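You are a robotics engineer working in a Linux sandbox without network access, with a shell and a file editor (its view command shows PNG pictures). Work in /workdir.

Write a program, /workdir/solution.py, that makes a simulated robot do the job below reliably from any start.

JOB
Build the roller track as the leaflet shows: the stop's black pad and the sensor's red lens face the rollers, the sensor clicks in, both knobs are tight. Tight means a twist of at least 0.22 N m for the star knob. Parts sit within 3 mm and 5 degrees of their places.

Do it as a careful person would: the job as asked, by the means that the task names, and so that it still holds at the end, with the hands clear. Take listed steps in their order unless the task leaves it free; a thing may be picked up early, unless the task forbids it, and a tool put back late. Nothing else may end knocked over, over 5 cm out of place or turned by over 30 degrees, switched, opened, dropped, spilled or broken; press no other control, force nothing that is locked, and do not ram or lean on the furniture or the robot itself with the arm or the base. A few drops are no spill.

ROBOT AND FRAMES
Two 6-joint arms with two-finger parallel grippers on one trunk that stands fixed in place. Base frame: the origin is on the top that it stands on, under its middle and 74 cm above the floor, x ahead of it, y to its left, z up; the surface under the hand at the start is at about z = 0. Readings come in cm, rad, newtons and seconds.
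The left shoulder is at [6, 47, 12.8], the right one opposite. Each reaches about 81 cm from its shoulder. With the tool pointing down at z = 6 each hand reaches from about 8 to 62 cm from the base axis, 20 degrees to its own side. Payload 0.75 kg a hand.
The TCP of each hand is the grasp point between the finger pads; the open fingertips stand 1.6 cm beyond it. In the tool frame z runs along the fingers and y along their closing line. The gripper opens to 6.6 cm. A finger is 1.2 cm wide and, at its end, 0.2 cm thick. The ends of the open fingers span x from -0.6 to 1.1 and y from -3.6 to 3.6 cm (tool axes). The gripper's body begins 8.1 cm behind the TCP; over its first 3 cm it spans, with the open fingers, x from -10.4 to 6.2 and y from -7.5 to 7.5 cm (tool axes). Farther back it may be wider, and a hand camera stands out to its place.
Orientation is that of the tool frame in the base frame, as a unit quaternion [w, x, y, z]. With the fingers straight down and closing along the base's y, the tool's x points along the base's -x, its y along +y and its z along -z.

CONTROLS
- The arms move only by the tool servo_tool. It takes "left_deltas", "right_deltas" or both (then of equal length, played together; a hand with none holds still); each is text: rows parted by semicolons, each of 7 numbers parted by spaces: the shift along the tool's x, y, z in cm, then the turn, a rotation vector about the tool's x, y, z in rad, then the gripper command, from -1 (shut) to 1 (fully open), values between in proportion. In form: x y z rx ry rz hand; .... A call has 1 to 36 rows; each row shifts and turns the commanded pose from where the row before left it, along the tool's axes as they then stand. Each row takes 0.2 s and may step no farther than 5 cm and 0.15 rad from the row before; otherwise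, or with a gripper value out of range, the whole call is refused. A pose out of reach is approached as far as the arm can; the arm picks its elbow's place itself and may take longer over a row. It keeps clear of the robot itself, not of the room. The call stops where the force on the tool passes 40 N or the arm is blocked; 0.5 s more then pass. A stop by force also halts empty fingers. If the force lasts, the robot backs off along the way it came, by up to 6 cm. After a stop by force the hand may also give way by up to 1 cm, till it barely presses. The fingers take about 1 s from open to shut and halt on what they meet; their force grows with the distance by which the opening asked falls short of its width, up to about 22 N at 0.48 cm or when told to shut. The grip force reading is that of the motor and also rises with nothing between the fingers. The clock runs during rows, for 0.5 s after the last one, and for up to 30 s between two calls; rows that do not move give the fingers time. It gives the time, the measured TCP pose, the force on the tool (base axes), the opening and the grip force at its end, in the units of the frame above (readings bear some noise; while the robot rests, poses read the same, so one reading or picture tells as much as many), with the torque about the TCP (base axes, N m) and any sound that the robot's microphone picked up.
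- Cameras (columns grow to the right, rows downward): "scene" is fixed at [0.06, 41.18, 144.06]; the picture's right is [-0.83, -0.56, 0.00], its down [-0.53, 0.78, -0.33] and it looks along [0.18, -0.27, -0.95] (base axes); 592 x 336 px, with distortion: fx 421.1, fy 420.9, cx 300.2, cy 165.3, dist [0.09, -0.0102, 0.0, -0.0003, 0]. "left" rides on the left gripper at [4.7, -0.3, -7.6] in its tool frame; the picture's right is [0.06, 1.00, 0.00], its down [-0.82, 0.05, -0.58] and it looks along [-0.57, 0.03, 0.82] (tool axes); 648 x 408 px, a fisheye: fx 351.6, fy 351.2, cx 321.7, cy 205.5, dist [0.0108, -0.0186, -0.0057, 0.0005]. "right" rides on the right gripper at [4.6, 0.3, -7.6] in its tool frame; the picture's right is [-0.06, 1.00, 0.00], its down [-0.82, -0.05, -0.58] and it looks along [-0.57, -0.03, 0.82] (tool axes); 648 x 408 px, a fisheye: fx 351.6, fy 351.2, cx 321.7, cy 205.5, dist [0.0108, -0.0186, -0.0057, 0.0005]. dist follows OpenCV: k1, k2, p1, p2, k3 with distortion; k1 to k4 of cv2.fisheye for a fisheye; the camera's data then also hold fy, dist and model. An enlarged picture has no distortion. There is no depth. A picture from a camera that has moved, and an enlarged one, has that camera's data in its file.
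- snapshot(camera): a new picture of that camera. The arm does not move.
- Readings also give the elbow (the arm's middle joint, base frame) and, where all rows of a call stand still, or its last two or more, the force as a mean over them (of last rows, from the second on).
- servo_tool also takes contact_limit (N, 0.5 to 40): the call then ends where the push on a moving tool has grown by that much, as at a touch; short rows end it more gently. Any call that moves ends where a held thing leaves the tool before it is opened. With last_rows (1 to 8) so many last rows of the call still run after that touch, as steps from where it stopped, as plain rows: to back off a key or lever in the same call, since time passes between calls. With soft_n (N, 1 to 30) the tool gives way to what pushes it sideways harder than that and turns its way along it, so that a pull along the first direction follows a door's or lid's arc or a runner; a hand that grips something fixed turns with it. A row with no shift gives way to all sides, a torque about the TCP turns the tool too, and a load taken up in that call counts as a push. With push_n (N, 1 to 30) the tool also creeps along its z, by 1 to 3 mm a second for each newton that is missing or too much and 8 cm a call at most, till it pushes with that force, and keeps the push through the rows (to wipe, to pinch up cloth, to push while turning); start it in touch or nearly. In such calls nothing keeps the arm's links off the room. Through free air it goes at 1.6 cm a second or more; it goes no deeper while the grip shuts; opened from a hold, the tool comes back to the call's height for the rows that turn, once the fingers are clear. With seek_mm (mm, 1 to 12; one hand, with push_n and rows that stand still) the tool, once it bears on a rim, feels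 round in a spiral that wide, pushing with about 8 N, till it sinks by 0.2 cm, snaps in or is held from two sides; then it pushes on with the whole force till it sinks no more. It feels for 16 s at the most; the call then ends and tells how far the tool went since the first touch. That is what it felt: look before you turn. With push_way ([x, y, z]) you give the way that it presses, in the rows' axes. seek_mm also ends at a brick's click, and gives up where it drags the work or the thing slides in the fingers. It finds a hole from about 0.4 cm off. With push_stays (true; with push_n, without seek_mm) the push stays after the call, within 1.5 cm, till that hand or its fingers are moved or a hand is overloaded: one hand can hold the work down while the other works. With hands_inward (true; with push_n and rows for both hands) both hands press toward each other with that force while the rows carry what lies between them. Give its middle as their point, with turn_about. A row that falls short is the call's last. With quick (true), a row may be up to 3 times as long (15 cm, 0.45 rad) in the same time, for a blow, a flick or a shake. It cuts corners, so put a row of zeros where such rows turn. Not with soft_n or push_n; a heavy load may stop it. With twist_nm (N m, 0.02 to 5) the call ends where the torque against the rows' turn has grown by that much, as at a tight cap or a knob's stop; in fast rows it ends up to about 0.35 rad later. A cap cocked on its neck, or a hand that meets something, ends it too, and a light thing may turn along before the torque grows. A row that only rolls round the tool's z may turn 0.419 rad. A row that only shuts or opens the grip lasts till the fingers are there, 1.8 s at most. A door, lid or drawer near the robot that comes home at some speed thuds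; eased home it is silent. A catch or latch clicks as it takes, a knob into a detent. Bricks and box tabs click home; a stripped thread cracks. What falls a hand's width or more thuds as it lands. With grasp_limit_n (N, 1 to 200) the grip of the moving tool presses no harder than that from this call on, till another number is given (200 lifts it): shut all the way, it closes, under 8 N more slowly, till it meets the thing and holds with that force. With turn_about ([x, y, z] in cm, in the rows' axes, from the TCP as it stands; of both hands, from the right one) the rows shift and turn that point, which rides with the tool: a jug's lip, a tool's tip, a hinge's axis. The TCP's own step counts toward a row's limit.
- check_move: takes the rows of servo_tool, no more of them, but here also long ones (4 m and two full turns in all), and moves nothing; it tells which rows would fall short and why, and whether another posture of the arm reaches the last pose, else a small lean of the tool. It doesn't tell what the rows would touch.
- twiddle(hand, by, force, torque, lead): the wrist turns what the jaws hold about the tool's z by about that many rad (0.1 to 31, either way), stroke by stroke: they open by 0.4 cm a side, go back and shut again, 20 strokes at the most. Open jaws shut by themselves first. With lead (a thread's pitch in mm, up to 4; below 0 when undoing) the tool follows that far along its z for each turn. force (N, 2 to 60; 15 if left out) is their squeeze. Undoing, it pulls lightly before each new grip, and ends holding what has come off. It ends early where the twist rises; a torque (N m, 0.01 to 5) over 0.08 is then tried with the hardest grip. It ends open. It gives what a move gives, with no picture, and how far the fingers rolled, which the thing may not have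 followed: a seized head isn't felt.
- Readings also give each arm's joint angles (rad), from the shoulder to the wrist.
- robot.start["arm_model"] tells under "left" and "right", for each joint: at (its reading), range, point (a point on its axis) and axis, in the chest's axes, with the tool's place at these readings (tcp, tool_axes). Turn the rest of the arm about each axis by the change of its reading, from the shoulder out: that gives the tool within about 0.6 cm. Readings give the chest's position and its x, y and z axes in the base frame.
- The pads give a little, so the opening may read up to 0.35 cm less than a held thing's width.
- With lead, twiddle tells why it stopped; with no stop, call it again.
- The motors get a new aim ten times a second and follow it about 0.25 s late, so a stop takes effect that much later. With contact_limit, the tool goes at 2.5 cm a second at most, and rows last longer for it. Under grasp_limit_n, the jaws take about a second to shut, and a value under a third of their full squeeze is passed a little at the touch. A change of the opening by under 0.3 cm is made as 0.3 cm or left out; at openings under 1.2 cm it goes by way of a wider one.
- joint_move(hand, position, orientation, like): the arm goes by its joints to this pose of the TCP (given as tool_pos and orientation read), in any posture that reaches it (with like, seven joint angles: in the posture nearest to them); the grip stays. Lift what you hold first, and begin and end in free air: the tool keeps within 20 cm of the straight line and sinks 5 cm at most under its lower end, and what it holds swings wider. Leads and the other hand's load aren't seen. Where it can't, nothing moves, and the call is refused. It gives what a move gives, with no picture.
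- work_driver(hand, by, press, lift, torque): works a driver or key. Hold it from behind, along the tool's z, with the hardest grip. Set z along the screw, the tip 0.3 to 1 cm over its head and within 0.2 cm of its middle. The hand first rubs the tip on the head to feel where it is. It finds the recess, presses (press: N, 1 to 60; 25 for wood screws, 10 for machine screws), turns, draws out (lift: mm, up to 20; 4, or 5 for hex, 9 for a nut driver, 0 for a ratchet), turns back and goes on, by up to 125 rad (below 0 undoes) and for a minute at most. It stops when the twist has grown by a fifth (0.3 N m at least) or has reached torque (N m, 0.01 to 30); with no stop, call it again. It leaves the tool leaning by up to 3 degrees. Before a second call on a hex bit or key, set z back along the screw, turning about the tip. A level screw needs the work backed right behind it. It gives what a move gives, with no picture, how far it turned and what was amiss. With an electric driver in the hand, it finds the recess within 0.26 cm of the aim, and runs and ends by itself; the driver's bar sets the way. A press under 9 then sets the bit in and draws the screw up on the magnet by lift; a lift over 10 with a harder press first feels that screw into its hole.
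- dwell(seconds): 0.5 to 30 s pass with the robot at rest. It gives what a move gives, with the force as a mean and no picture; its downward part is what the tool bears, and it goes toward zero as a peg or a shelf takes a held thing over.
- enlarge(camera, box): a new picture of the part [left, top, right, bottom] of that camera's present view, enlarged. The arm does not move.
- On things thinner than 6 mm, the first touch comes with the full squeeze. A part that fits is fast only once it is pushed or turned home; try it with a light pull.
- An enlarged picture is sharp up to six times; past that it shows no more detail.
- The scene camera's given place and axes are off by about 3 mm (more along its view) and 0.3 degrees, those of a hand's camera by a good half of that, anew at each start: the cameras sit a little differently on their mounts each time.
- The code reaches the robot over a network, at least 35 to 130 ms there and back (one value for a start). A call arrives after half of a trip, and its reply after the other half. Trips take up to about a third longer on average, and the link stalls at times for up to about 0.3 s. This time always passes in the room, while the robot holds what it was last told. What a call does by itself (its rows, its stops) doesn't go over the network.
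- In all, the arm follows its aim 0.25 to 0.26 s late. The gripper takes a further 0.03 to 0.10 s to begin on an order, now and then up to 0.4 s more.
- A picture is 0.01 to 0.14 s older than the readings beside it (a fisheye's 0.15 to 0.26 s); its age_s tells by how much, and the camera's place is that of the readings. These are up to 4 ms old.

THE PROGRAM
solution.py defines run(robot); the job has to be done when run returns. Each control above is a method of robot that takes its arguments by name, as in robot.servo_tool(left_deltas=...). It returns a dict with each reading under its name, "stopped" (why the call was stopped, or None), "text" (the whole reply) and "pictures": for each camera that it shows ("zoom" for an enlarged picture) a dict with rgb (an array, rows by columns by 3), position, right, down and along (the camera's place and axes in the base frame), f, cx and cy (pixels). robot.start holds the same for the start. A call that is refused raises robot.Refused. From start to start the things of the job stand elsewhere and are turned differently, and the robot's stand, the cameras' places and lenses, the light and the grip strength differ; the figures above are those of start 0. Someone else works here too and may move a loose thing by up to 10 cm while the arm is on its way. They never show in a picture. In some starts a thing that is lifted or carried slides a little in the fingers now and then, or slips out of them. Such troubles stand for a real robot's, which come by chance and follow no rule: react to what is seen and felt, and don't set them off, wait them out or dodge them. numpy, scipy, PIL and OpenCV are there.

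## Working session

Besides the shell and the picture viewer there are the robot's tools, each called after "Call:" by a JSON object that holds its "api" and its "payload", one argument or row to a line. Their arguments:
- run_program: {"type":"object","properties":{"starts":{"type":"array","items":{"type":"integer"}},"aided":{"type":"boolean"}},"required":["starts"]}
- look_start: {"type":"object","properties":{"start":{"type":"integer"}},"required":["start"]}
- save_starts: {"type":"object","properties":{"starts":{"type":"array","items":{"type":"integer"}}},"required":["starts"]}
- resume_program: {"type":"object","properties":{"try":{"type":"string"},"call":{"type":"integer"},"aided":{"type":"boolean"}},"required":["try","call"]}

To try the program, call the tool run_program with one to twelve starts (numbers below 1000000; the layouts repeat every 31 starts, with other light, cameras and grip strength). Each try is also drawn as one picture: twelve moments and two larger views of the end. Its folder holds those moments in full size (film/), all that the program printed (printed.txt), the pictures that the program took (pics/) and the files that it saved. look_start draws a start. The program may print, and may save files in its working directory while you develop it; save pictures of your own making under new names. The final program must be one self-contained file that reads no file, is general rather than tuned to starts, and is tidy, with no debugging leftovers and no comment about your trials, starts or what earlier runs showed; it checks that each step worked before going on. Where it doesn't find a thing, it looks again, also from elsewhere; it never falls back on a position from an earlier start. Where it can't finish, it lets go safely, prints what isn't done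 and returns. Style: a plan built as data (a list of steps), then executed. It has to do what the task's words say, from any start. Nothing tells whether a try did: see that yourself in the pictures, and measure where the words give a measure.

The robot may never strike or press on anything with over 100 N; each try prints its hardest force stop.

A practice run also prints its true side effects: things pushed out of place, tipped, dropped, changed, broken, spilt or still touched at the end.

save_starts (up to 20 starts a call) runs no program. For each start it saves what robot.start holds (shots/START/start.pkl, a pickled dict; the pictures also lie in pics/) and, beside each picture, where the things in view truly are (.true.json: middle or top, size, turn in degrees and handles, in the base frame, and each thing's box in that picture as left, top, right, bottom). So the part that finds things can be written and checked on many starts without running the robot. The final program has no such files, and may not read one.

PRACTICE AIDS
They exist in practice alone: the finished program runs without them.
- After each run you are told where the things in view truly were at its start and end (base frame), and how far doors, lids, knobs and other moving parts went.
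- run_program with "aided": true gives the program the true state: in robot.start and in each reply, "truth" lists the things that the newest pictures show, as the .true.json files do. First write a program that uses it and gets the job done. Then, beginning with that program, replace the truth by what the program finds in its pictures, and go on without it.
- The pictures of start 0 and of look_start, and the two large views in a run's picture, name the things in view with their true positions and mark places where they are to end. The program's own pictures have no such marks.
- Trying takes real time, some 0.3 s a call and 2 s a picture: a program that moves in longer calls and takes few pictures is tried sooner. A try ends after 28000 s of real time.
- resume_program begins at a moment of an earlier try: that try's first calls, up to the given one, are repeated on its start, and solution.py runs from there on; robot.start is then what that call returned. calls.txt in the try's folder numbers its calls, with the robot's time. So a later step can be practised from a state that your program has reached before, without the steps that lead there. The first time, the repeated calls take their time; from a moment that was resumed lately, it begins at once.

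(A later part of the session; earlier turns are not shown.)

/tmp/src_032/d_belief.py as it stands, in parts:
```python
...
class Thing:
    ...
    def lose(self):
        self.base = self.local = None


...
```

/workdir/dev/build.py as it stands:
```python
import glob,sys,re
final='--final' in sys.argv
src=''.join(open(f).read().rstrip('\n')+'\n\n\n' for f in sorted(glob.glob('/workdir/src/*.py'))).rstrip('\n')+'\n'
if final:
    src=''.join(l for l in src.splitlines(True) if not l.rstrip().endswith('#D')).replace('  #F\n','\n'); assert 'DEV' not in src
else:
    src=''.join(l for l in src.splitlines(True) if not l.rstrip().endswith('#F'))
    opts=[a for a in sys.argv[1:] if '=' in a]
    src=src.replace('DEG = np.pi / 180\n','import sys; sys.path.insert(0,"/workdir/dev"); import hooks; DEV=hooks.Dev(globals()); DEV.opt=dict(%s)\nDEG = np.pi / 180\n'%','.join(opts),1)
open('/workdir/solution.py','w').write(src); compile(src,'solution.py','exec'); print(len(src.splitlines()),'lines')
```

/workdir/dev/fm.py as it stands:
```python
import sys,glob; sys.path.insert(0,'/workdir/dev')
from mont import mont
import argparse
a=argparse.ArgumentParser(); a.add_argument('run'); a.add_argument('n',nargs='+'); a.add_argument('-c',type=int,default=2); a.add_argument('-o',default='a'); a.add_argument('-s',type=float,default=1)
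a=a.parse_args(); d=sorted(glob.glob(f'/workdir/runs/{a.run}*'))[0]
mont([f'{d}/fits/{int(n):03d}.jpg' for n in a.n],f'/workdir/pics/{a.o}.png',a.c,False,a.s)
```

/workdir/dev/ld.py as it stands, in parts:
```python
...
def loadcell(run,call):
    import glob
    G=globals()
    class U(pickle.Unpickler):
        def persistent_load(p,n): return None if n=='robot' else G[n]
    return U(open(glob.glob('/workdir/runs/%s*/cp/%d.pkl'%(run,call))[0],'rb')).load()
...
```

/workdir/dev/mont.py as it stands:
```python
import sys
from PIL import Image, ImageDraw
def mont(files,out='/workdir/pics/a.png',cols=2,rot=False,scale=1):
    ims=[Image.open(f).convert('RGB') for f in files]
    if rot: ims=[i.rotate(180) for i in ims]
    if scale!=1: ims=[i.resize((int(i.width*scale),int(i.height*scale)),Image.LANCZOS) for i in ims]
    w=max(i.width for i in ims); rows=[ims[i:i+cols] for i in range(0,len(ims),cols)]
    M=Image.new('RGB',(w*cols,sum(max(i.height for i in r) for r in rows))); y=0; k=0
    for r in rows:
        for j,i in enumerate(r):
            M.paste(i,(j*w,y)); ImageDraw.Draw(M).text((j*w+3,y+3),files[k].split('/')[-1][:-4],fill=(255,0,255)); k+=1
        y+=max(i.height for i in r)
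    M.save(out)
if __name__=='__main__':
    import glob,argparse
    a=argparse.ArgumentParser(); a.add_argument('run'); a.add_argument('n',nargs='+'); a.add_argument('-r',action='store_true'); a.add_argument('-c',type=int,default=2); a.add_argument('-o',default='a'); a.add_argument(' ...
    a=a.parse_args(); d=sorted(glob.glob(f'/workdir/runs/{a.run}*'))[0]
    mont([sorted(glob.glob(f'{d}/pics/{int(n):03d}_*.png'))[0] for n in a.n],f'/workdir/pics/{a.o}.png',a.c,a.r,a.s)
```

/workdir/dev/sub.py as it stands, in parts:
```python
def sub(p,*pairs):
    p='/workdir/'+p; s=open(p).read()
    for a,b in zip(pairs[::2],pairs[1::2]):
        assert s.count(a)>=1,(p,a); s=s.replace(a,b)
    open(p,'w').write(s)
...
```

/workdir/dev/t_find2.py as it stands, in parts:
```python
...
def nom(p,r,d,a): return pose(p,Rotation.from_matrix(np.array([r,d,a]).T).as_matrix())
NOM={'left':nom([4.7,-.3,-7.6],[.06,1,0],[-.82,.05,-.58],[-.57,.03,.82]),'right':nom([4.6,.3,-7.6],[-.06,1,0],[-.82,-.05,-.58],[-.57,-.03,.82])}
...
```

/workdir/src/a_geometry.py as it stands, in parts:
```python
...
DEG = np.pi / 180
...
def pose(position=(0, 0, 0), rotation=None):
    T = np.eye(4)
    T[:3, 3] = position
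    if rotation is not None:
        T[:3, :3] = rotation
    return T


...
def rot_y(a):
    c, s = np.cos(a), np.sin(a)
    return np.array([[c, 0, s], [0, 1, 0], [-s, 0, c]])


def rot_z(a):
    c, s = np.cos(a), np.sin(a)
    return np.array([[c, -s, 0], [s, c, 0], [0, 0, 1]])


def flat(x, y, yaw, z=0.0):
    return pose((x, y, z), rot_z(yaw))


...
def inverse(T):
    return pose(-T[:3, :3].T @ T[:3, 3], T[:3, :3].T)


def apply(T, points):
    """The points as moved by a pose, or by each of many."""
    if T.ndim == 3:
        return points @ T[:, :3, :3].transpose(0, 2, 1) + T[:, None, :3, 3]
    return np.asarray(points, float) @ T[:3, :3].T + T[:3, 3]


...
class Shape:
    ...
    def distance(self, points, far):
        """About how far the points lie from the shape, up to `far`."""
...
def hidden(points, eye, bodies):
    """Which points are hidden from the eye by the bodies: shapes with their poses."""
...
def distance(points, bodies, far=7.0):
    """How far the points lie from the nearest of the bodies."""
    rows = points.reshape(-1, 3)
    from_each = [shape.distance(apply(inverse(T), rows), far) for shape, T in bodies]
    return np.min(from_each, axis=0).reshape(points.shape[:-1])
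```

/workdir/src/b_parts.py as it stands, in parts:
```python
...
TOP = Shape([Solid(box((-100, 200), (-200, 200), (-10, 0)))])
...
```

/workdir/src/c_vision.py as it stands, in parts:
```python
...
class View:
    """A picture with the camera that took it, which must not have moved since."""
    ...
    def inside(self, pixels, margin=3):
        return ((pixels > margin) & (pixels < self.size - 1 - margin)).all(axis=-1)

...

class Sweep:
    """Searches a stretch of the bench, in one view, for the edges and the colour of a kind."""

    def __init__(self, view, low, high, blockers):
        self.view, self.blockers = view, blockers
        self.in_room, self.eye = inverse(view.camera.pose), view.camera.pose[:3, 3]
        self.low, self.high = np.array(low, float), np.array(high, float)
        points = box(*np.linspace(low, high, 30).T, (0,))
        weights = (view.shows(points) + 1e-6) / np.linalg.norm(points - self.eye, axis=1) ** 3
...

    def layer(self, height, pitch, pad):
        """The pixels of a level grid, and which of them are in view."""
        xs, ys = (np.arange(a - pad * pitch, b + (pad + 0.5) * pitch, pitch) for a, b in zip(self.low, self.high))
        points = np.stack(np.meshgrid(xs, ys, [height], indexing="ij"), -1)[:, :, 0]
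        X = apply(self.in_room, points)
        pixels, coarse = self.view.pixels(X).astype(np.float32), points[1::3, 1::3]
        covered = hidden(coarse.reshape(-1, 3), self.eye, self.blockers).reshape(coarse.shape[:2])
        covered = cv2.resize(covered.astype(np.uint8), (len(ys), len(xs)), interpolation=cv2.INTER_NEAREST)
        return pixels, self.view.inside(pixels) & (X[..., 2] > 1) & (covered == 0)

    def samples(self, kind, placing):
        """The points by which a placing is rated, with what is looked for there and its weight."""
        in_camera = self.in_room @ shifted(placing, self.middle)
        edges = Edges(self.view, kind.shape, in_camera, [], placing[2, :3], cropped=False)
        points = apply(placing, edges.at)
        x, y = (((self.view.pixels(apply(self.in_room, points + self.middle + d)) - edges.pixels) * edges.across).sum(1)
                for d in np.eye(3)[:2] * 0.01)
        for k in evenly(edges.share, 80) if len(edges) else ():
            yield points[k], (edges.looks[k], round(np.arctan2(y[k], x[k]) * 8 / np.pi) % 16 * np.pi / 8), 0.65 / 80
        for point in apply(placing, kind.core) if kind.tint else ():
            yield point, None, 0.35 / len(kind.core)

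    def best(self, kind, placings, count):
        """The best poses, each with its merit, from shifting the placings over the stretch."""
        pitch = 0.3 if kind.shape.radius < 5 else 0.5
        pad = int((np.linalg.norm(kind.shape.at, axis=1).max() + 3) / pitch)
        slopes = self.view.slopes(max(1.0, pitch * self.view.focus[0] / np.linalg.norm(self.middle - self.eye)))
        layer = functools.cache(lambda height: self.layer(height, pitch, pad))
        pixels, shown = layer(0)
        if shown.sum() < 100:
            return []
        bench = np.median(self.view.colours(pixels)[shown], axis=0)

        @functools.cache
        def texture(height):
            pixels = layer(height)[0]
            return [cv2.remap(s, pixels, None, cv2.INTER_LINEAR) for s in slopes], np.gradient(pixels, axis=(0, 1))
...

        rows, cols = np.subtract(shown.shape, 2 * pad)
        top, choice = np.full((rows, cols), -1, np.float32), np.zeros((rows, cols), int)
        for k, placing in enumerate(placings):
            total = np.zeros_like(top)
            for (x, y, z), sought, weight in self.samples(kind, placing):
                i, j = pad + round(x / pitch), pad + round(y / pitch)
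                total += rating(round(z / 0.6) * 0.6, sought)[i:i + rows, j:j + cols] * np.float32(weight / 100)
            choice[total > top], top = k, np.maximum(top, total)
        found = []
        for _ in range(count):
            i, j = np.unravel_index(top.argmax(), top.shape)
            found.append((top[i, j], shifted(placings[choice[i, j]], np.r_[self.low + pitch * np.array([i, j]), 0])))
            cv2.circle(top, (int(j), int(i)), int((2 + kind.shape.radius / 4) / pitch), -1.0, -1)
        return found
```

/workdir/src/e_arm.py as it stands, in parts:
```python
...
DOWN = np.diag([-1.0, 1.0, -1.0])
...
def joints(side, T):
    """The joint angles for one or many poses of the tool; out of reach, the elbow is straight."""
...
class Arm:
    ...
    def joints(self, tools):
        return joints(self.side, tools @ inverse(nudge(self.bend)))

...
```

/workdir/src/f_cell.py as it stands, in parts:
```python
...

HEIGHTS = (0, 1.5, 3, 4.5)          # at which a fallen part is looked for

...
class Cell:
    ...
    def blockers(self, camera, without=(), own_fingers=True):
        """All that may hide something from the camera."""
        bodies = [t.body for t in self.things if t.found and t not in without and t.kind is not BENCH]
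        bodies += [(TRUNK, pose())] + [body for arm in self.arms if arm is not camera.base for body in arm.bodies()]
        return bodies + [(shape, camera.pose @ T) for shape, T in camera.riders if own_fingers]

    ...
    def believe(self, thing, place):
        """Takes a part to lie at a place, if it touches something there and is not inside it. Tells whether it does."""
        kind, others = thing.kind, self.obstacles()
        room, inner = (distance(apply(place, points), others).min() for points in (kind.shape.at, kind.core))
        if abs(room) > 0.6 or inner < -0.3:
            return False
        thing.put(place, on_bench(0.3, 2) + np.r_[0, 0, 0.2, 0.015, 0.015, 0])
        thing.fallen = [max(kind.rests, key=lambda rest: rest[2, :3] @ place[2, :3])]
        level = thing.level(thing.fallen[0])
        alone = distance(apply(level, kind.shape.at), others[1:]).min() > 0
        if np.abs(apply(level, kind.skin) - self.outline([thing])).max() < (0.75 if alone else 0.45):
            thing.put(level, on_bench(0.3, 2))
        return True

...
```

```bash
cd /workdir && awk -F'|' '$1>=404 && $1<=450' runs/033_start155/dev.log | grep -v "travel\|>>\|sweep\|sort" | cut -c1-200 | head -50; echo; awk -F'|' '$1>=880 && $1<=925' runs/033_start160/dev.log | grep -v "travel\|>>\|sweep" | cut -c1-220 | head -50
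```

```text
404|675 DROP sensor [ 37.57 -42.69   7.04] in frame [49.52  3.48  7.19]
406|678 SETBACK dropped
406|678 ==== STEP sensor clicked in 1
412|685 tinted 0.46 sensor
412|685 fit#139  right z x2.8 sensor m0.77 n284 d2.22/8.1 e[-0.07 -0.18  1.49]
415|693    guess 98 m0.78 n259 [ 37.96 -40.29   1.03] up [ 0.98  0.17 -0.07] e[ 0.26  0.11 -0.07]
415|693    guess 98 m0.78 n259 [ 37.96 -40.29   1.03] up [ 0.98  0.17 -0.07] e[ 0.26  0.11 -0.07]
415|693    guess 89 m0.78 n239 [ 38.01 -40.21   1.09] up [-0.97  0.23 -0.02] e[ 0.31  0.19 -0.01]
415|693    guess 89 m0.78 n239 [ 38.01 -40.21   1.09] up [-0.97  0.23 -0.02] e[ 0.31  0.19 -0.01]
415|693 fit#140 guess right z x0.2 sensor m0.78 n259 d0.00/0.0 e[ 0.26  0.11 -0.07]
418|716    guess 158 m0.72 n523 [ 37.77 -40.09   0.44] up [ 1.   -0.02 -0.02] e[ 0.07  0.31 -0.66]
418|716    guess 156 m0.75 n453 [ 37.14 -40.26   0.82] up [-1.    0.01 -0.01] e[-0.56  0.14 -0.28]
418|716    guess 156 m0.75 n453 [ 37.14 -40.26   0.82] up [-1.    0.01 -0.01] e[-0.56  0.14 -0.28]
418|716    guess 125 m0.69 n453 [ 37.17 -40.17   0.45] up [-1.    0.02 -0.02] e[-0.53  0.23 -0.65]
418|716 fit#141 guess right z x1.0 sensor m0.31 n261 d0.08/0.1 e[ 0.07  0.31 -0.66]
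422|729    guess 220 m0.74 n656 [ 37.17 -40.32   0.83] up [-1.    0.01 -0.  ] e[-0.53  0.08 -0.27]
422|729    guess 220 m0.74 n656 [ 37.17 -40.32   0.83] up [-1.    0.01 -0.  ] e[-0.53  0.08 -0.27]
422|729    guess 166 m0.69 n655 [ 37.21 -40.32   0.46] up [-1.    0.02 -0.02] e[-0.49  0.08 -0.64]
422|729    guess 151 m0.63 n766 [ 37.81 -40.24   0.44] up [-1.   -0.02  0.02] e[ 0.11  0.16 -0.66]
422|729 fit#142 guess right z x1.4 sensor m0.68 n204 d0.11/0.1 e[-0.53  0.08 -0.27]
422|729 plan sensor [('right', 109, '3', [38.0, -42.0]), ('right', 109, '3', [38.0, -48.0]), ('right', 107, '7', [38.0, -48.0]), ('right', 107, '8', [54.0, -36.0]), ('right', 61, '0', [54.0, -36.0]), 
426|745 fit#143  right  x0.6 sensor m0.78 n53 d0.03/0.3 e[ 0.07  0.15 -0.01] ; cradle m0.82 n241 d0.15/0.1 e[-0.16  0.18 -0.01]
426|745 fit#144 w right  x0.5 sensor m0.78 n53 d0.03/0.2 e[ 0.07  0.15 -0.01] ; cradle m0.81 n241 d0.15/0.1 e[-0.16  0.18 -0.01]
426|745 stray? sensor 0.78 -> 0.78, 120.4 -> 119.8
426|745 SETBACK no way is seen to bring the sensor to its place
426|745 ==== STEP sensor clicked in 2
430|760 tinted 0.59 sensor
430|760 fit#145  right z x3.1 sensor m0.70 n224 d2.43/8.1 e[-0.84 -0.17  1.49]
433|768    guess 77 m0.72 n240 [ 37.21 -40.36   0.78] up [-0.99  0.01 -0.1 ] e[-0.49  0.04 -0.32]
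433|768    guess 77 m0.72 n240 [ 37.21 -40.36   0.78] up [-0.99  0.01 -0.1 ] e[-0.49  0.04 -0.32]
433|768    guess 70 m0.67 n264 [ 37.89 -40.26   0.29] up [ 1.   -0.03 -0.01] e[ 0.19  0.14 -0.81]
433|768    guess 64 m0.64 n268 [ 37.7  -40.28   0.92] up [ 1.   -0.08 -0.04] e[ 0.    0.12 -0.18]
433|768 fit#146 guess right z x0.1 sensor m0.72 n240 d0.01/0.0 e[-0.49  0.04 -0.32]
436|789    guess 150 m0.71 n528 [ 37.73 -40.17   0.81] up [ 1.   -0.03 -0.01] e[ 0.03  0.23 -0.29]
436|789    guess 150 m0.71 n528 [ 37.73 -40.17   0.81] up [ 1.   -0.03 -0.01] e[ 0.03  0.23 -0.29]
436|789    guess 122 m0.68 n453 [ 37.17 -40.39   0.79] up [-1.    0.01 -0.1 ] e[-0.53  0.01 -0.31]
436|789    guess 122 m0.68 n453 [ 37.17 -40.39   0.79] up [-1.    0.01 -0.1 ] e[-0.53  0.01 -0.31]
436|789 fit#147 guess right z x1.0 sensor m0.76 n260 d0.06/0.1 e[ 0.03  0.23 -0.29]
440|802    guess 219 m0.71 n772 [ 37.76 -40.25   0.82] up [ 1.   -0.03 -0.01] e[ 0.06  0.15 -0.28]
440|802    guess 219 m0.71 n772 [ 37.76 -40.25   0.82] up [ 1.   -0.03 -0.01] e[ 0.06  0.15 -0.28]
440|802    guess 157 m0.65 n656 [ 37.15 -40.32   0.88] up [ 1.   -0.    0.01] e[-0.55  0.08 -0.22]
440|802    guess 157 m0.65 n656 [ 37.15 -40.32   0.88] up [ 1.   -0.    0.01] e[-0.55  0.08 -0.22]
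440|802 fit#148 guess right z x0.9 sensor m0.58 n245 d0.07/0.1 e[ 0.06  0.15 -0.28]
440|802 plan sensor [('right', 103, '3', [38.0, -42.0]), ('right', 103, '3', [38.0, -48.0]), ('right', 101, '7', [38.0, -48.0]), ('right', 101, '8', [50.0, -32.0]), ('right', 61, '0', [50.0, -32.0]), 
444|818 fit#149  right  x0.4 sensor m0.78 n53 d0.01/0.3 e[ 0.04  0.13 -0.01] ; cradle m0.80 n240 d0.05/0.1 e[-0.03  0.1  -0.01]
444|818 fit#150 w right  x0.4 sensor m0.78 n53 d0.01/0.3 e[ 0.04  0.13 -0.01] ; cradle m0.80 n240 d0.05/0.1 e[-0.03  0.1  -0.01]
444|818 stray? sensor 0.78 -> 0.78, 116.8 -> 116.4
448|823 fit#151  right  x0.7 sensor m0.78 n86 d0.03/0.4 e[ 0.03  0.14 -0.01] ; cradle m0.78 n141 d0.05/0.1 e[-0.07  0.11 -0.01]
448|823 fit#152 w right  x0.7 sensor m0.77 n86 d0.03/0.4 e[ 0.03  0.14 -0.01] ; cradle m0.78 n141 d0.05/0.1 e[-0.07  0.11 -0.01]
448|823 stray? sensor 0.78 -> 0.77, 85.9 -> 85.4

882|1622 fit#321  left  x1.6 star knob m0.62 n68 d0.20/4.5 e[-0.47  0.11 -0.07]
882|1622 fit#322 w left  x0.8 star knob m0.67 n67 d0.29/7.9 e[-0.47  0.11 -0.07]
882|1622 stray? star knob 0.62 -> 0.67, 13.8 -> 18.1
882|1622 settled 0.23
887|1628 settled 0.17
889|1629 fit#323  left  x0.9 star knob m0.44 n87 d0.05/0.4 e[-0.38  0.08 -0.06]
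889|1629 fit#324 w left  x0.9 star knob m0.49 n85 d0.30/8.7 e[-0.38  0.08 -0.06]
889|1629 stray? star knob 0.44 -> 0.49, 2.7 -> 7.0
889|1629 SETBACK the star knob is not where it was
889|1629 ==== STEP star knob 2 tight 1
895|1640 sort star knob ['48.8/0.76', '27.3/0.59', '52.1/0.75']
895|1640 tinted 0.77 star knob
895|1640 fit#325  left z x1.4 star knob m0.75 n151 d0.19/16.5 e[-0.38  0.08 -0.08]
898|1646    guess 66 m0.87 n139 [57.35 48.1   1.76] up [-0.16  0.99 -0.  ] e[-0.45  0.1   0.06]
898|1646    guess 62 m0.88 n138 [57.34 48.1   1.77] up [ 0.77  0.64 -0.  ] e[-0.46  0.1   0.07]
898|1646    guess 50 m0.74 n149 [57.35 48.08  1.91] up [-0.25  0.97  0.01] e[-0.45  0.08  0.21]
898|1646    guess 48 m0.74 n141 [57.37 48.1   1.79] up [-0.06  1.   -0.  ] e[-0.43  0.1   0.09]
898|1646 fit#326 guess left z x0.0 star knob m0.88 n139 d0.00/0.0 e[-0.45  0.1   0.06]
901|1672    guess 137 m0.88 n289 [57.33 48.08  1.74] up [-0.15  0.99 -0.01] e[-0.47  0.08  0.04]
901|1672    guess 132 m0.87 n285 [57.32 48.09  1.75] up [ 0.78  0.63 -0.01] e[-0.48  0.09  0.05]
901|1672    guess 81 m0.68 n291 [57.34 48.04  1.79] up [-0.06  1.   -0.  ] e[-0.46  0.04  0.09]
901|1672    guess 81 m0.68 n297 [57.31 47.98  1.95] up [-0.24  0.97  0.02] e[-0.49 -0.02  0.25]
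901|1672 fit#327 guess left z x0.5 star knob m0.88 n150 d0.03/0.0 e[-0.47  0.08  0.04]
905|1684    guess 195 m0.86 n426 [57.34 48.07  1.73] up [-0.15  0.99 -0.01] e[-0.46  0.07  0.03]
905|1684    guess 187 m0.86 n419 [57.34 48.07  1.74] up [ 0.78  0.63 -0.  ] e[-0.46  0.07  0.04]
905|1684    guess 104 m0.65 n428 [57.35 48.05  1.79] up [-0.06  1.   -0.  ] e[-0.45  0.05  0.09]
905|1684    guess 100 m0.64 n439 [57.32 48.07  1.94] up [-0.23  0.97  0.02] e[-0.48  0.07  0.24]
905|1684 fit#328 guess left z x0.5 star knob m0.82 n137 d0.03/0.0 e[-0.46  0.07  0.03]
905|1684 plan star knob [('left', 74, '7', [57.0, 49.0]), ('left', 74, '9', [37.0, 48.0]), ('left', 5, '0', [37.0, 48.0]), ('left', 5, '0', [19.0, -4.0])]
909|1700 sort star knob ['16.9/0.79', '2.1/0.46', '14.5/0.72']
909|1700 fit#329  left  x0.7 star knob m0.79 n44 d0.30/2.5 e[-0.69  0.08 -0.08]
909|1700 fit#330 w left  x0.5 star knob m0.82 n42 d0.39/5.1 e[-0.69  0.08 -0.08]
909|1700 stray? star knob 0.79 -> 0.82, 16.9 -> 17.5
913|1705 fit#331  left  x1.4 star knob m0.63 n67 d0.17/4.2 e[-0.45  0.1  -0.08]
913|1705 fit#332 w left  x0.8 star knob m0.67 n67 d0.29/8.5 e[-0.45  0.1  -0.08]
913|1705 stray? star knob 0.63 -> 0.67, 14.3 -> 18.0
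914|1707 settled 0.17
915|1709 settled 0.12
917|1710 fit#333  left  x0.9 star knob m0.44 n87 d0.07/1.2 e[-0.38  0.09 -0.08]
917|1710 fit#334 w left  x0.8 star knob m0.51 n85 d0.29/7.4 e[-0.38  0.09 -0.08]
917|1710 stray? star knob 0.44 -> 0.51, 3.3 -> 9.2
917|1710 SETBACK the star knob is not where it was
917|1710 ==== STEP star knob 2 tight 2
923|1721 sort star knob ['50.8/0.77', '46.5/0.76', '48.6/0.76']
923|1721 tinted 0.82 star knob
923|1721 fit#335  left z x0.6 star knob m0.77 n136 d0.16/6.4 e[-0.38  0.09 -0.08]
```

```bash
cd /workdir && python3 dev/fm.py 033_start160 326 329 331 333 && cp pics/a.png pics/b.png && python3 dev/fm.py 033_start155 140 142 143 148
```

```text
(no output)
```

View /workdir/pics/b.png

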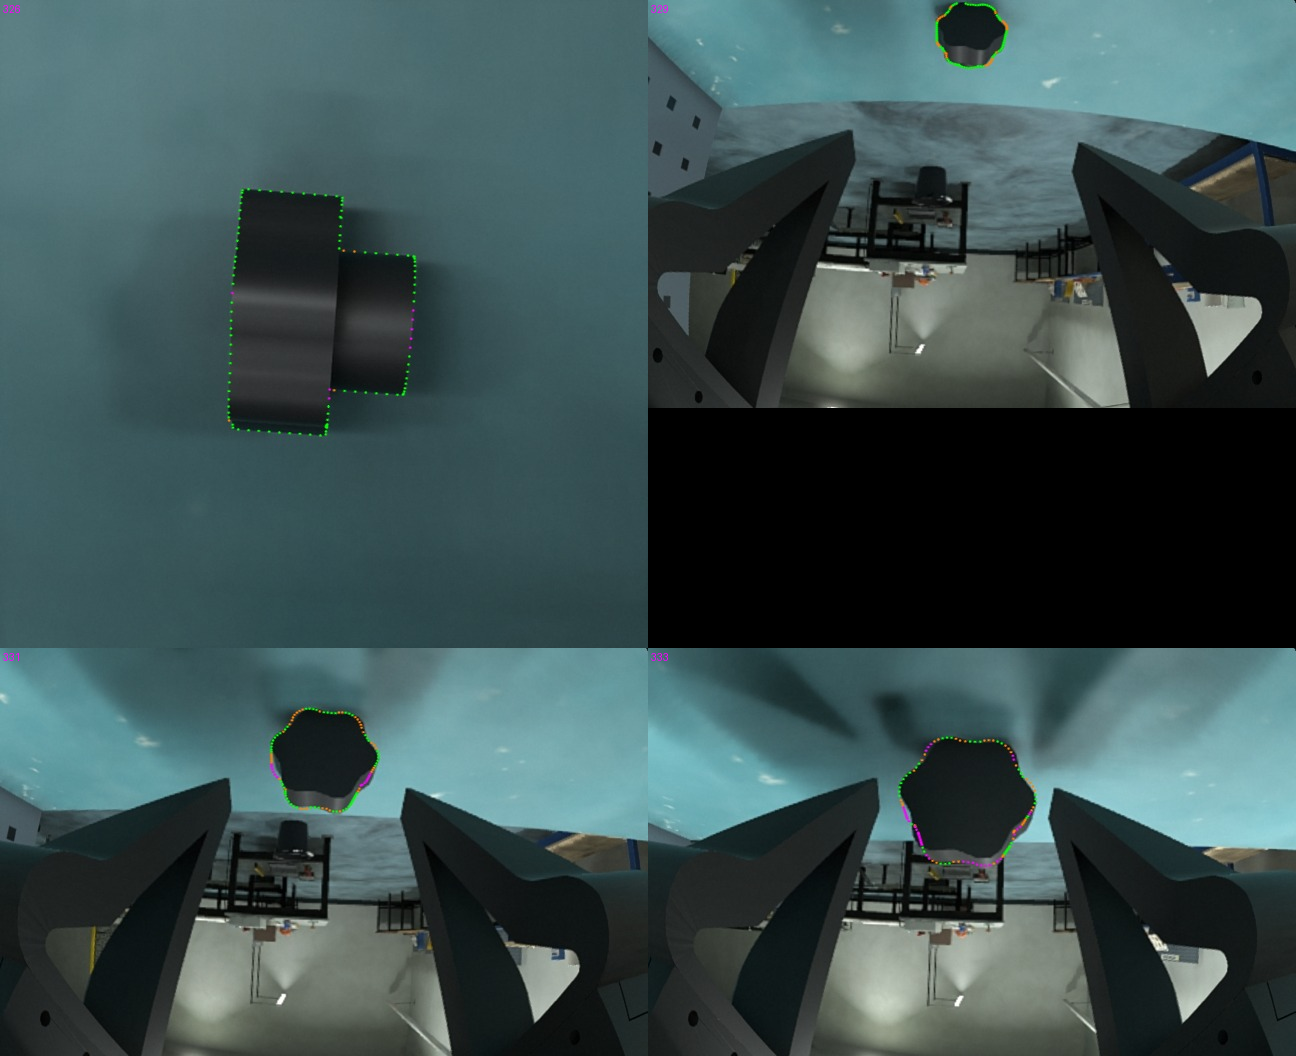

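View /workdir/pics/a.png

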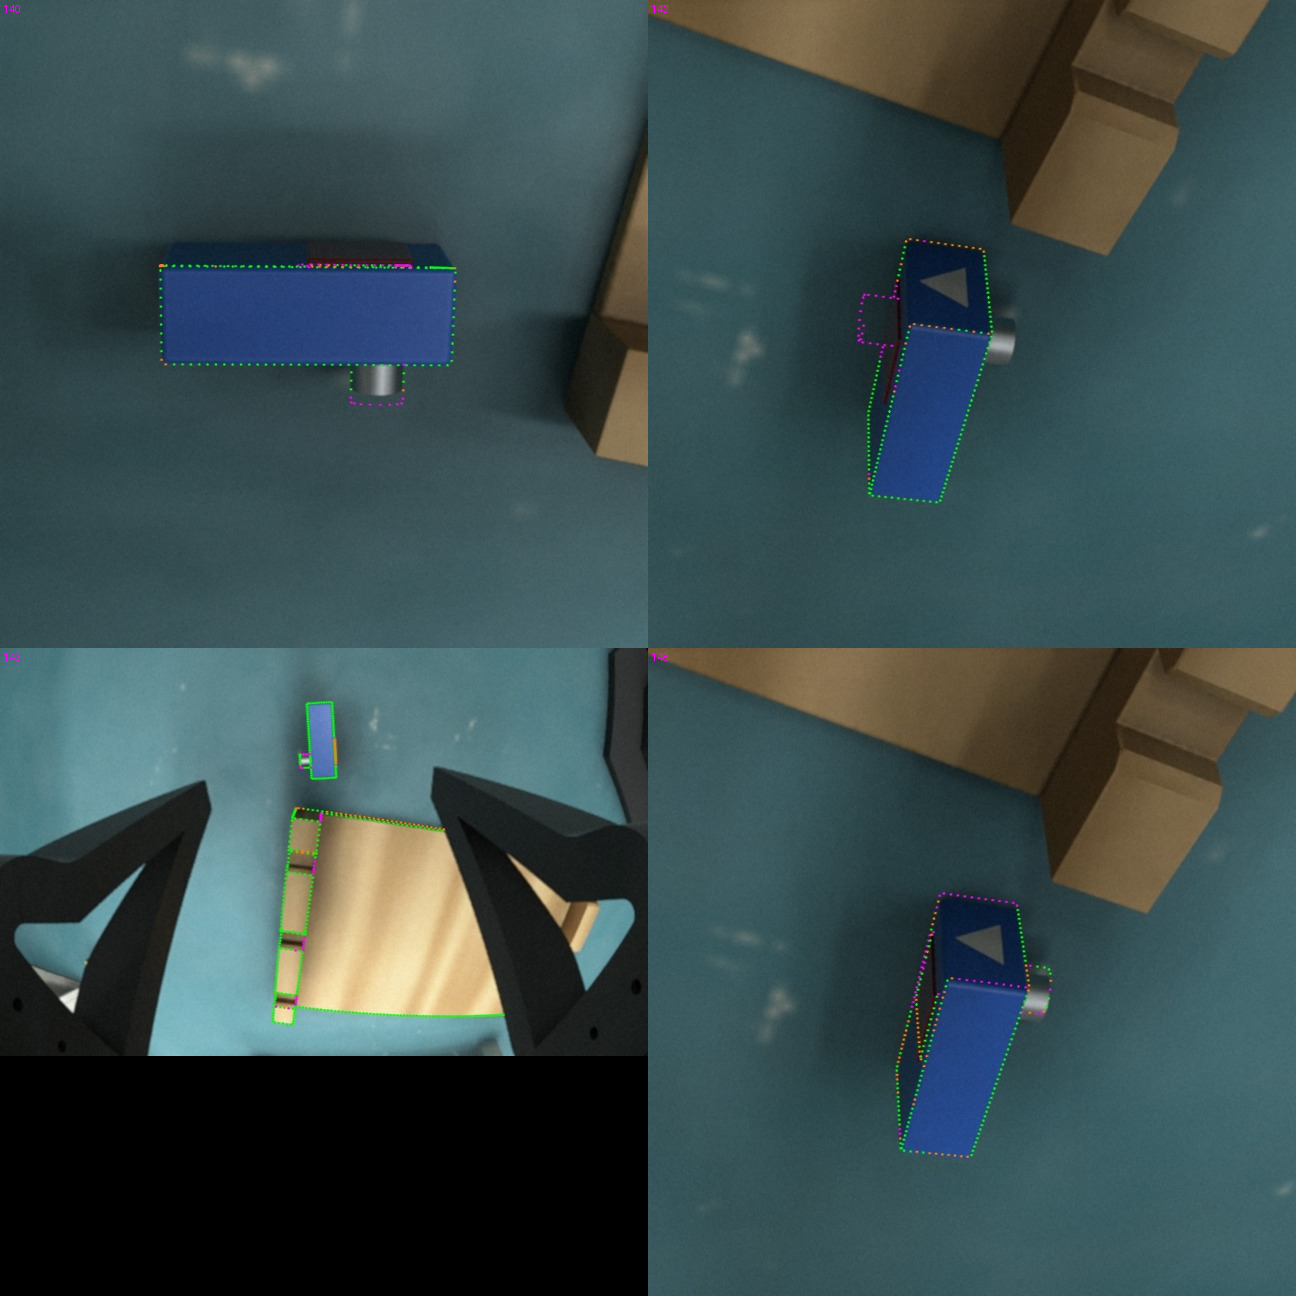

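```bash
cd /workdir && cat > dev/t_find3.py <<'E'
exec(open('/workdir/dev/t_find2.py').read().split('def cases')[0])
def views(run,cp,lo,hi):
    for p in sorted(glob.glob('/workdir/runs/%s/pics/*.png'%run),key=lambda p:int(os.path.basename(p).split('_')[0])):
        k,n=os.path.basename(p)[:-4].split('_')
        if n=='zoom' or not lo<=int(k)<=hi: continue
        c=loadcell(run,cp); J=json.load(open(p[:-3]+'json')); J['rgb']=cv2.imread(p)[...,::-1]; cam=c.scene
        for a in c.arms:
            place=pose((33,45*a.side,22),rot_z(-a.side*92*DEG)@rot_y(-10*DEG)@DOWN); a.read=a.joints(place)-a.offsets; a.gap=6.6
            if a.held: a.held.lose(); a.held=None
            if a.name==n: a.read=joints(a.side,nom(J['position'],J['right'],J['down'],J['along'])@inverse(NOM[n])); cam=a.camera
        yield k+n,c,View(J,cam)
run,cp,lo,hi,KN=sys.argv[1],*map(int,sys.argv[2:5]),sys.argv[5]; K=globals()[KN]; true=np.array(eval(sys.argv[6]))
for name,c,v in views(run,cp,lo,hi):
    t=time.time(); pl=[flat(0,0,y*DEG,h)@r for r in K.rests for h in HEIGHTS for y in K.yaws]
    res=Sweep(v,true[:2]-18,true[:2]+18,c.blockers(v.camera)).best(K,pl,6)
    print(name,' '.join('%.2f%s'%(m,'*%.1f'%(apply(P,K.shape.centre)-true)[2] if np.linalg.norm(apply(P,K.shape.centre)-true)<3 else '') for m,P in res),'%.1fs'%(time.time()-t))
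E
ls runs/033_start164/pics/*.png | wc -l; ls runs/033_start164/pics/ | grep -v zoom | grep png | sort -n | tail -12 | tr '\n' ' '; grep -n "snapshot" runs/033_start164/calls.txt | sed -n 1,3p; python3 dev/t_find3.py 033_start164 575 576 660 KNOB '[20,7.5,7.55]'
```

```text
1943
3097_left.png 3104_left.png 3111_left.png 3129_left.png 3138_left.png 3145_left.png 3151_left.png 3159_left.png 3168_left.png 3176_left.png 3184_left.png 3203_left.png 6:6 14.2 s snapshot
10:10 21.7 s snapshot
13:13 27.3 s snapshot
581left 0.34 0.29 0.29 0.27 0.27 0.25 1.2s
589left 0.39 0.31 0.29 0.28 0.26 0.25 1.2s
607left 0.63 0.62 0.59 0.57 0.57 0.57 1.1s
612left 0.58 0.57 0.56 0.55 0.54 0.54 1.1s
616left 0.26 0.26 0.23 0.23 0.21 0.20 1.1s
619left  0.0s
633left 0.60 0.58*-1.8 0.56 0.54 0.51 0.50 1.2s
642left 0.65 0.65*-1.8 0.62 0.61 0.59 0.57 1.2s
650left 0.63 0.63 0.61*-1.8 0.58 0.53 0.53 1.1s
660right 0.60 0.55*-1.6 0.55 0.55 0.55 0.54 1.1s
```

```bash
cd /workdir && python3 - <<'E'
import sys; sys.path.insert(0,'dev')
from sub import sub
sub('src/f_cell.py','HEIGHTS = (0, 1.5, 3, 4.5)          #','HEIGHTS = (0, 1.5, 3, 4.5, 6)       #')
s=open('src/c_vision.py').read()
a=s.index('    def layer(self'); b=s.index('    def samples(self')
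s=s[:a]+'''    def grid(self, height, pitch, pad):
        xs, ys = (np.arange(a - pad * pitch, b + (pad + 0.5) * pitch, pitch) for a, b in zip(self.low, self.high))
        return np.stack(np.meshgrid(xs, ys, [height], indexing="ij"), -1)[:, :, 0]

    def layer(self, grid):
        """The pixels of a level grid, and which of them are in view."""
        X = apply(self.in_room, grid)
        pixels = self.view.pixels(X).astype(np.float32)
        covered = coarsely(lambda points: hidden(points, self.eye, self.blockers), grid)
        return pixels, self.view.inside(pixels) & (X[..., 2] > 1) & (covered == 0)

    def to_support(self, grid):
        """How many steps it is, from each point of a level grid, to something that could bear a thing there."""
        afloat = coarsely(lambda points: distance(points, self.blockers + [(TOP, pose())], 1) > 0.9, grid)
        return cv2.distanceTransform(afloat, cv2.DIST_L2, 3)

'''+s[b:]
open('src/c_vision.py','w').write(s)
sub('src/c_vision.py',
'''        layer = functools.cache(lambda height: self.layer(height, pitch, pad))
''','''        layer = functools.cache(lambda height: self.layer(self.grid(height, pitch, pad)))
        to_support = functools.cache(lambda height: self.to_support(self.grid(height, pitch, pad))[pad:-pad, pad:-pad])
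''',
'''            choice[total > top], top''','''            total *= to_support(round(apply(placing, kind.shape.corners)[:, 2].min(), 1)) * pitch < kind.shape.radius
            choice[total > top], top''',
'''class Sweep:''','''def coarsely(test, grid):
    """The result of a test for a grid of points, from trying every third of them."""
    some = grid[1::3, 1::3]
    results = test(some.reshape(-1, 3)).reshape(some.shape[:2]).astype(np.uint8)
    return cv2.resize(results, grid.shape[1::-1], interpolation=cv2.INTER_NEAREST)


class Sweep:''')
E
python3 dev/t_find3.py 033_start164 575 620 720 KNOB '[20,7.5,7.55]'
```

```text
633left 0.67*-0.3 0.60 0.56 0.55 0.54 0.51 1.5s
642left 0.78*0.1 0.65 0.63 0.62 0.61 0.59 1.5s
650left 0.76*0.1 0.63 0.58 0.56 0.53 0.53 1.3s
660right 0.61*-0.1 0.60 0.55 0.55 0.55 0.54 1.4s
669right 0.80*-0.3 0.59 0.56 0.56 0.54 0.53 1.5s
677right 0.76*-0.3 0.60 0.59 0.59 0.58 0.58 1.5s
686scene 0.62 0.59 0.56 0.56 0.55 0.53 1.3s
691left 0.59*0.1 0.58 0.58 0.55 0.54 0.48 1.3s
692scene 0.61 0.59 0.56 0.56 0.56 0.55 1.3s
699right 0.60 0.55 0.51 0.45 0.40 0.36 1.3s
703scene 0.63 0.59 0.56 0.56 0.55 0.54 1.2s
708left 0.62 0.59 0.51 0.46 0.46 0.46 1.2s
709scene 0.62 0.59 0.57 0.56 0.55 0.55 1.1s
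716right 0.56 0.55 0.48 0.45 0.44 0.43 1.1s
719scene 0.62 0.59 0.56 0.56 0.55 0.53 1.2s
```

```bash
cd /workdir && python3 - <<'E'
import sys; sys.path.insert(0,'dev')
from sub import sub
sub('src/f_cell.py','if abs(room) > 0.6 or inner < -0.3:','if not -0.6 < room < 0.8 or inner < -0.3:')
E
awk -F'|' '$1>=1030 && $1<=1056' runs/033_start169/dev.log | grep -v "travel\|>>\|sweep\|guess -" | cut -c1-250 | tail -22; echo; awk -F'|' '$1>=745 && $1<=772' runs/033_start159/dev.log | grep -v "travel\|>>\|sweep\|  guess" | cut -c1-220 | tail -16
```

```text
1033|1938    guess 112 m0.83 n264 [ 19.54 -20.03   1.13] up [0.01 0.   1.  ] e[-0.16  0.27 -0.17]
1033|1938    guess 111 m0.83 n264 [ 19.54 -20.03   1.13] up [0. 0. 1.] e[-0.16  0.27 -0.17]
1033|1938    guess 110 m0.81 n267 [ 19.54 -20.03   1.13] up [0.   0.01 1.  ] e[-0.16  0.27 -0.17]
1033|1938    guess 109 m0.82 n264 [ 19.54 -20.03   1.13] up [0.01 0.   1.  ] e[-0.16  0.27 -0.17]
1033|1938 fit#385 guess right z x0.3 star knob m0.85 n130 d0.02/0.0 e[-0.16  0.27 -0.17]
1037|1950    guess 164 m0.81 n401 [ 19.56 -20.04   1.12] up [0. 0. 1.] e[-0.14  0.26 -0.18]
1037|1950    guess 164 m0.81 n401 [ 19.56 -20.04   1.12] up [0. 0. 1.] e[-0.14  0.26 -0.18]
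1037|1950    guess 162 m0.80 n403 [ 19.56 -20.03   1.13] up [0.   0.01 1.  ] e[-0.14  0.27 -0.17]
1037|1950    guess 162 m0.81 n401 [ 19.56 -20.04   1.12] up [0. 0. 1.] e[-0.14  0.26 -0.18]
1037|1950 fit#386 guess right z x0.4 star knob m0.79 n137 d0.03/0.0 e[-0.14  0.26 -0.18]
1037|1950 plan star knob [('right', 104, '0', [20.0, -20.0]), ('right', 104, '0', [22.0, -9.0])]
1040|1958 sort star knob ['23.0/0.97', '19.5/0.95', '19.5/0.96']
1040|1958 fit#387  right  x0.5 star knob m0.97 n41 d0.11/0.3 e[-0.14  0.27 -0.05] ; cradle m0.56 n159 d0.15/0.0 e[-0.03  0.34  0.05]
1044|1963 fit#388  right  x0.8 star knob m0.92 n65 d0.06/0.3 e[-0.14  0.17 -0.05] ; cradle m0.41 n142 d0.05/0.0 e[-0.11  0.23  0.05]
1044|1963 settled 0.15
1045|1965 settled 0.07
1047|1966 fit#389  right  x0.8 star knob m0.84 n82 d0.03/0.2 e[-0.11  0.2  -0.05] ; cradle m0.30 n123 d0.08/0.0 e[-0.1   0.25  0.05]
1047|1966 SETBACK the cradle is not where it was
1047|1966 ==== STEP star knob 2 tight 4
1054|1976 tinted 0.99 cradle
1054|1976 fit#390  right z x1.3 cradle m0.91 n466 d0.15/0.2 e[-0.09  0.25  0.  ]
1054|1976 plan star knob [('right', 107, '0', [20.0, -20.0]), ('right', 107, '0', [22.0, -9.0])]

748|1243 settled 0.00
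750|1244 fit#231  left  x1.9 star knob m0.91 n82 d0.11/0.5 e[-0.08 -0.17 -0.09] ; frame m0.76 n87 d0.06/0.0 e[-0.08 -0.09  0.01] ; cradle m0.84 n23 d0.06/0.0 e[-0.15 -0.03  0.06]
751|1245 GRIP star knob 3.26 [ 0.07 -0.    0.24  0.38  0.29  0.  ]
753|1248 plan star knob [('left', 204, '0', [42.0, 12.0]), ('left', 204, '0', [35.0, 43.0]), ('left', 83, '8', [35.0, 43.0]), ('left', 83, '9', [15.0, 9.0]), ('left', 5, '0', [15.0, 9.0]), ('left', 5, '0', [26.0, 6.0])]
759|1265 fit#232  left  x1.0 star knob m0.96 n65 d0.16/0.7 e[ 0.17 -0.02 -0.26] ; frame m0.00 n0 d0.00/0.0 e[-0.08 -0.09  0.01] ; guide rail m0.00 n0 d0.00/0.0 e[-0.01 -0.15  0.01] ; guide rail m0.00 n0 d0.00/0.0 e[-0.02
759|1265 fit#233  scene z x0.0 star knob m0.00 n0 d0.00/0.0 e[ 0.16  0.02 -0.11] ; frame m0.00 n0 d0.00/0.0 e[-0.08 -0.09  0.01] ; guide rail m0.00 n0 d0.00/0.0 e[-0.01 -0.15  0.01] ; guide rail m0.00 n0 d0.00/0.0 e[-0.0
759|1265 fit#234  right z x3.3 star knob m0.58 n43 d0.30/0.2 e[ 0.16  0.02 -0.11] ; frame m0.87 n68 d0.12/0.4 e[-0.08 -0.09  0.01] ; guide rail m0.97 n206 d0.17/0.3 e[-0.01 -0.15  0.01] ; guide rail m0.00 n0 d0.12/0.4 e[
759|1265 inhand [-1.38 -0.01  0.96] [-109.73   30.32 -110.26] sd [0.05 0.03 0.03 0.52 0.61 0.73]
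761|1268 settled 0.09
766|1276 plan star knob [('left', 83, '8', [35.0, 43.0]), ('left', 83, '9', [15.0, 9.0]), ('left', 5, '0', [15.0, 9.0]), ('left', 5, '0', [26.0, 6.0])]
770|1290 sort star knob ['-6.1/0.45', '-11.6/0.19', '-9.4/0.25']
770|1290 fit#235  left  x4.0 star knob m0.45 n42 d2.04/2.3 e[-1.9  -1.2   0.03]
770|1290 fit#236 w left  x1.5 star knob m0.62 n42 d2.31/2.0 e[-1.9  -1.2   0.03]
770|1290 stray? star knob 0.45 -> 0.62, -6.1 -> 8.2
770|1290 SETBACK the star knob is not where it was
770|1290 ==== STEP star knob 2 tight 2
```

```bash
cd /workdir && rm -rf runs/033_start164/fits/[3-9]* runs/033_start164/fits/1???.* ; cp -r src /tmp/src_033 && python3 dev/build.py slip=0.004 'weights={"roller":0.4,"stop":2,"sensor":2,"rail":2,"knob":1}'
```

```text
2289 lines
```

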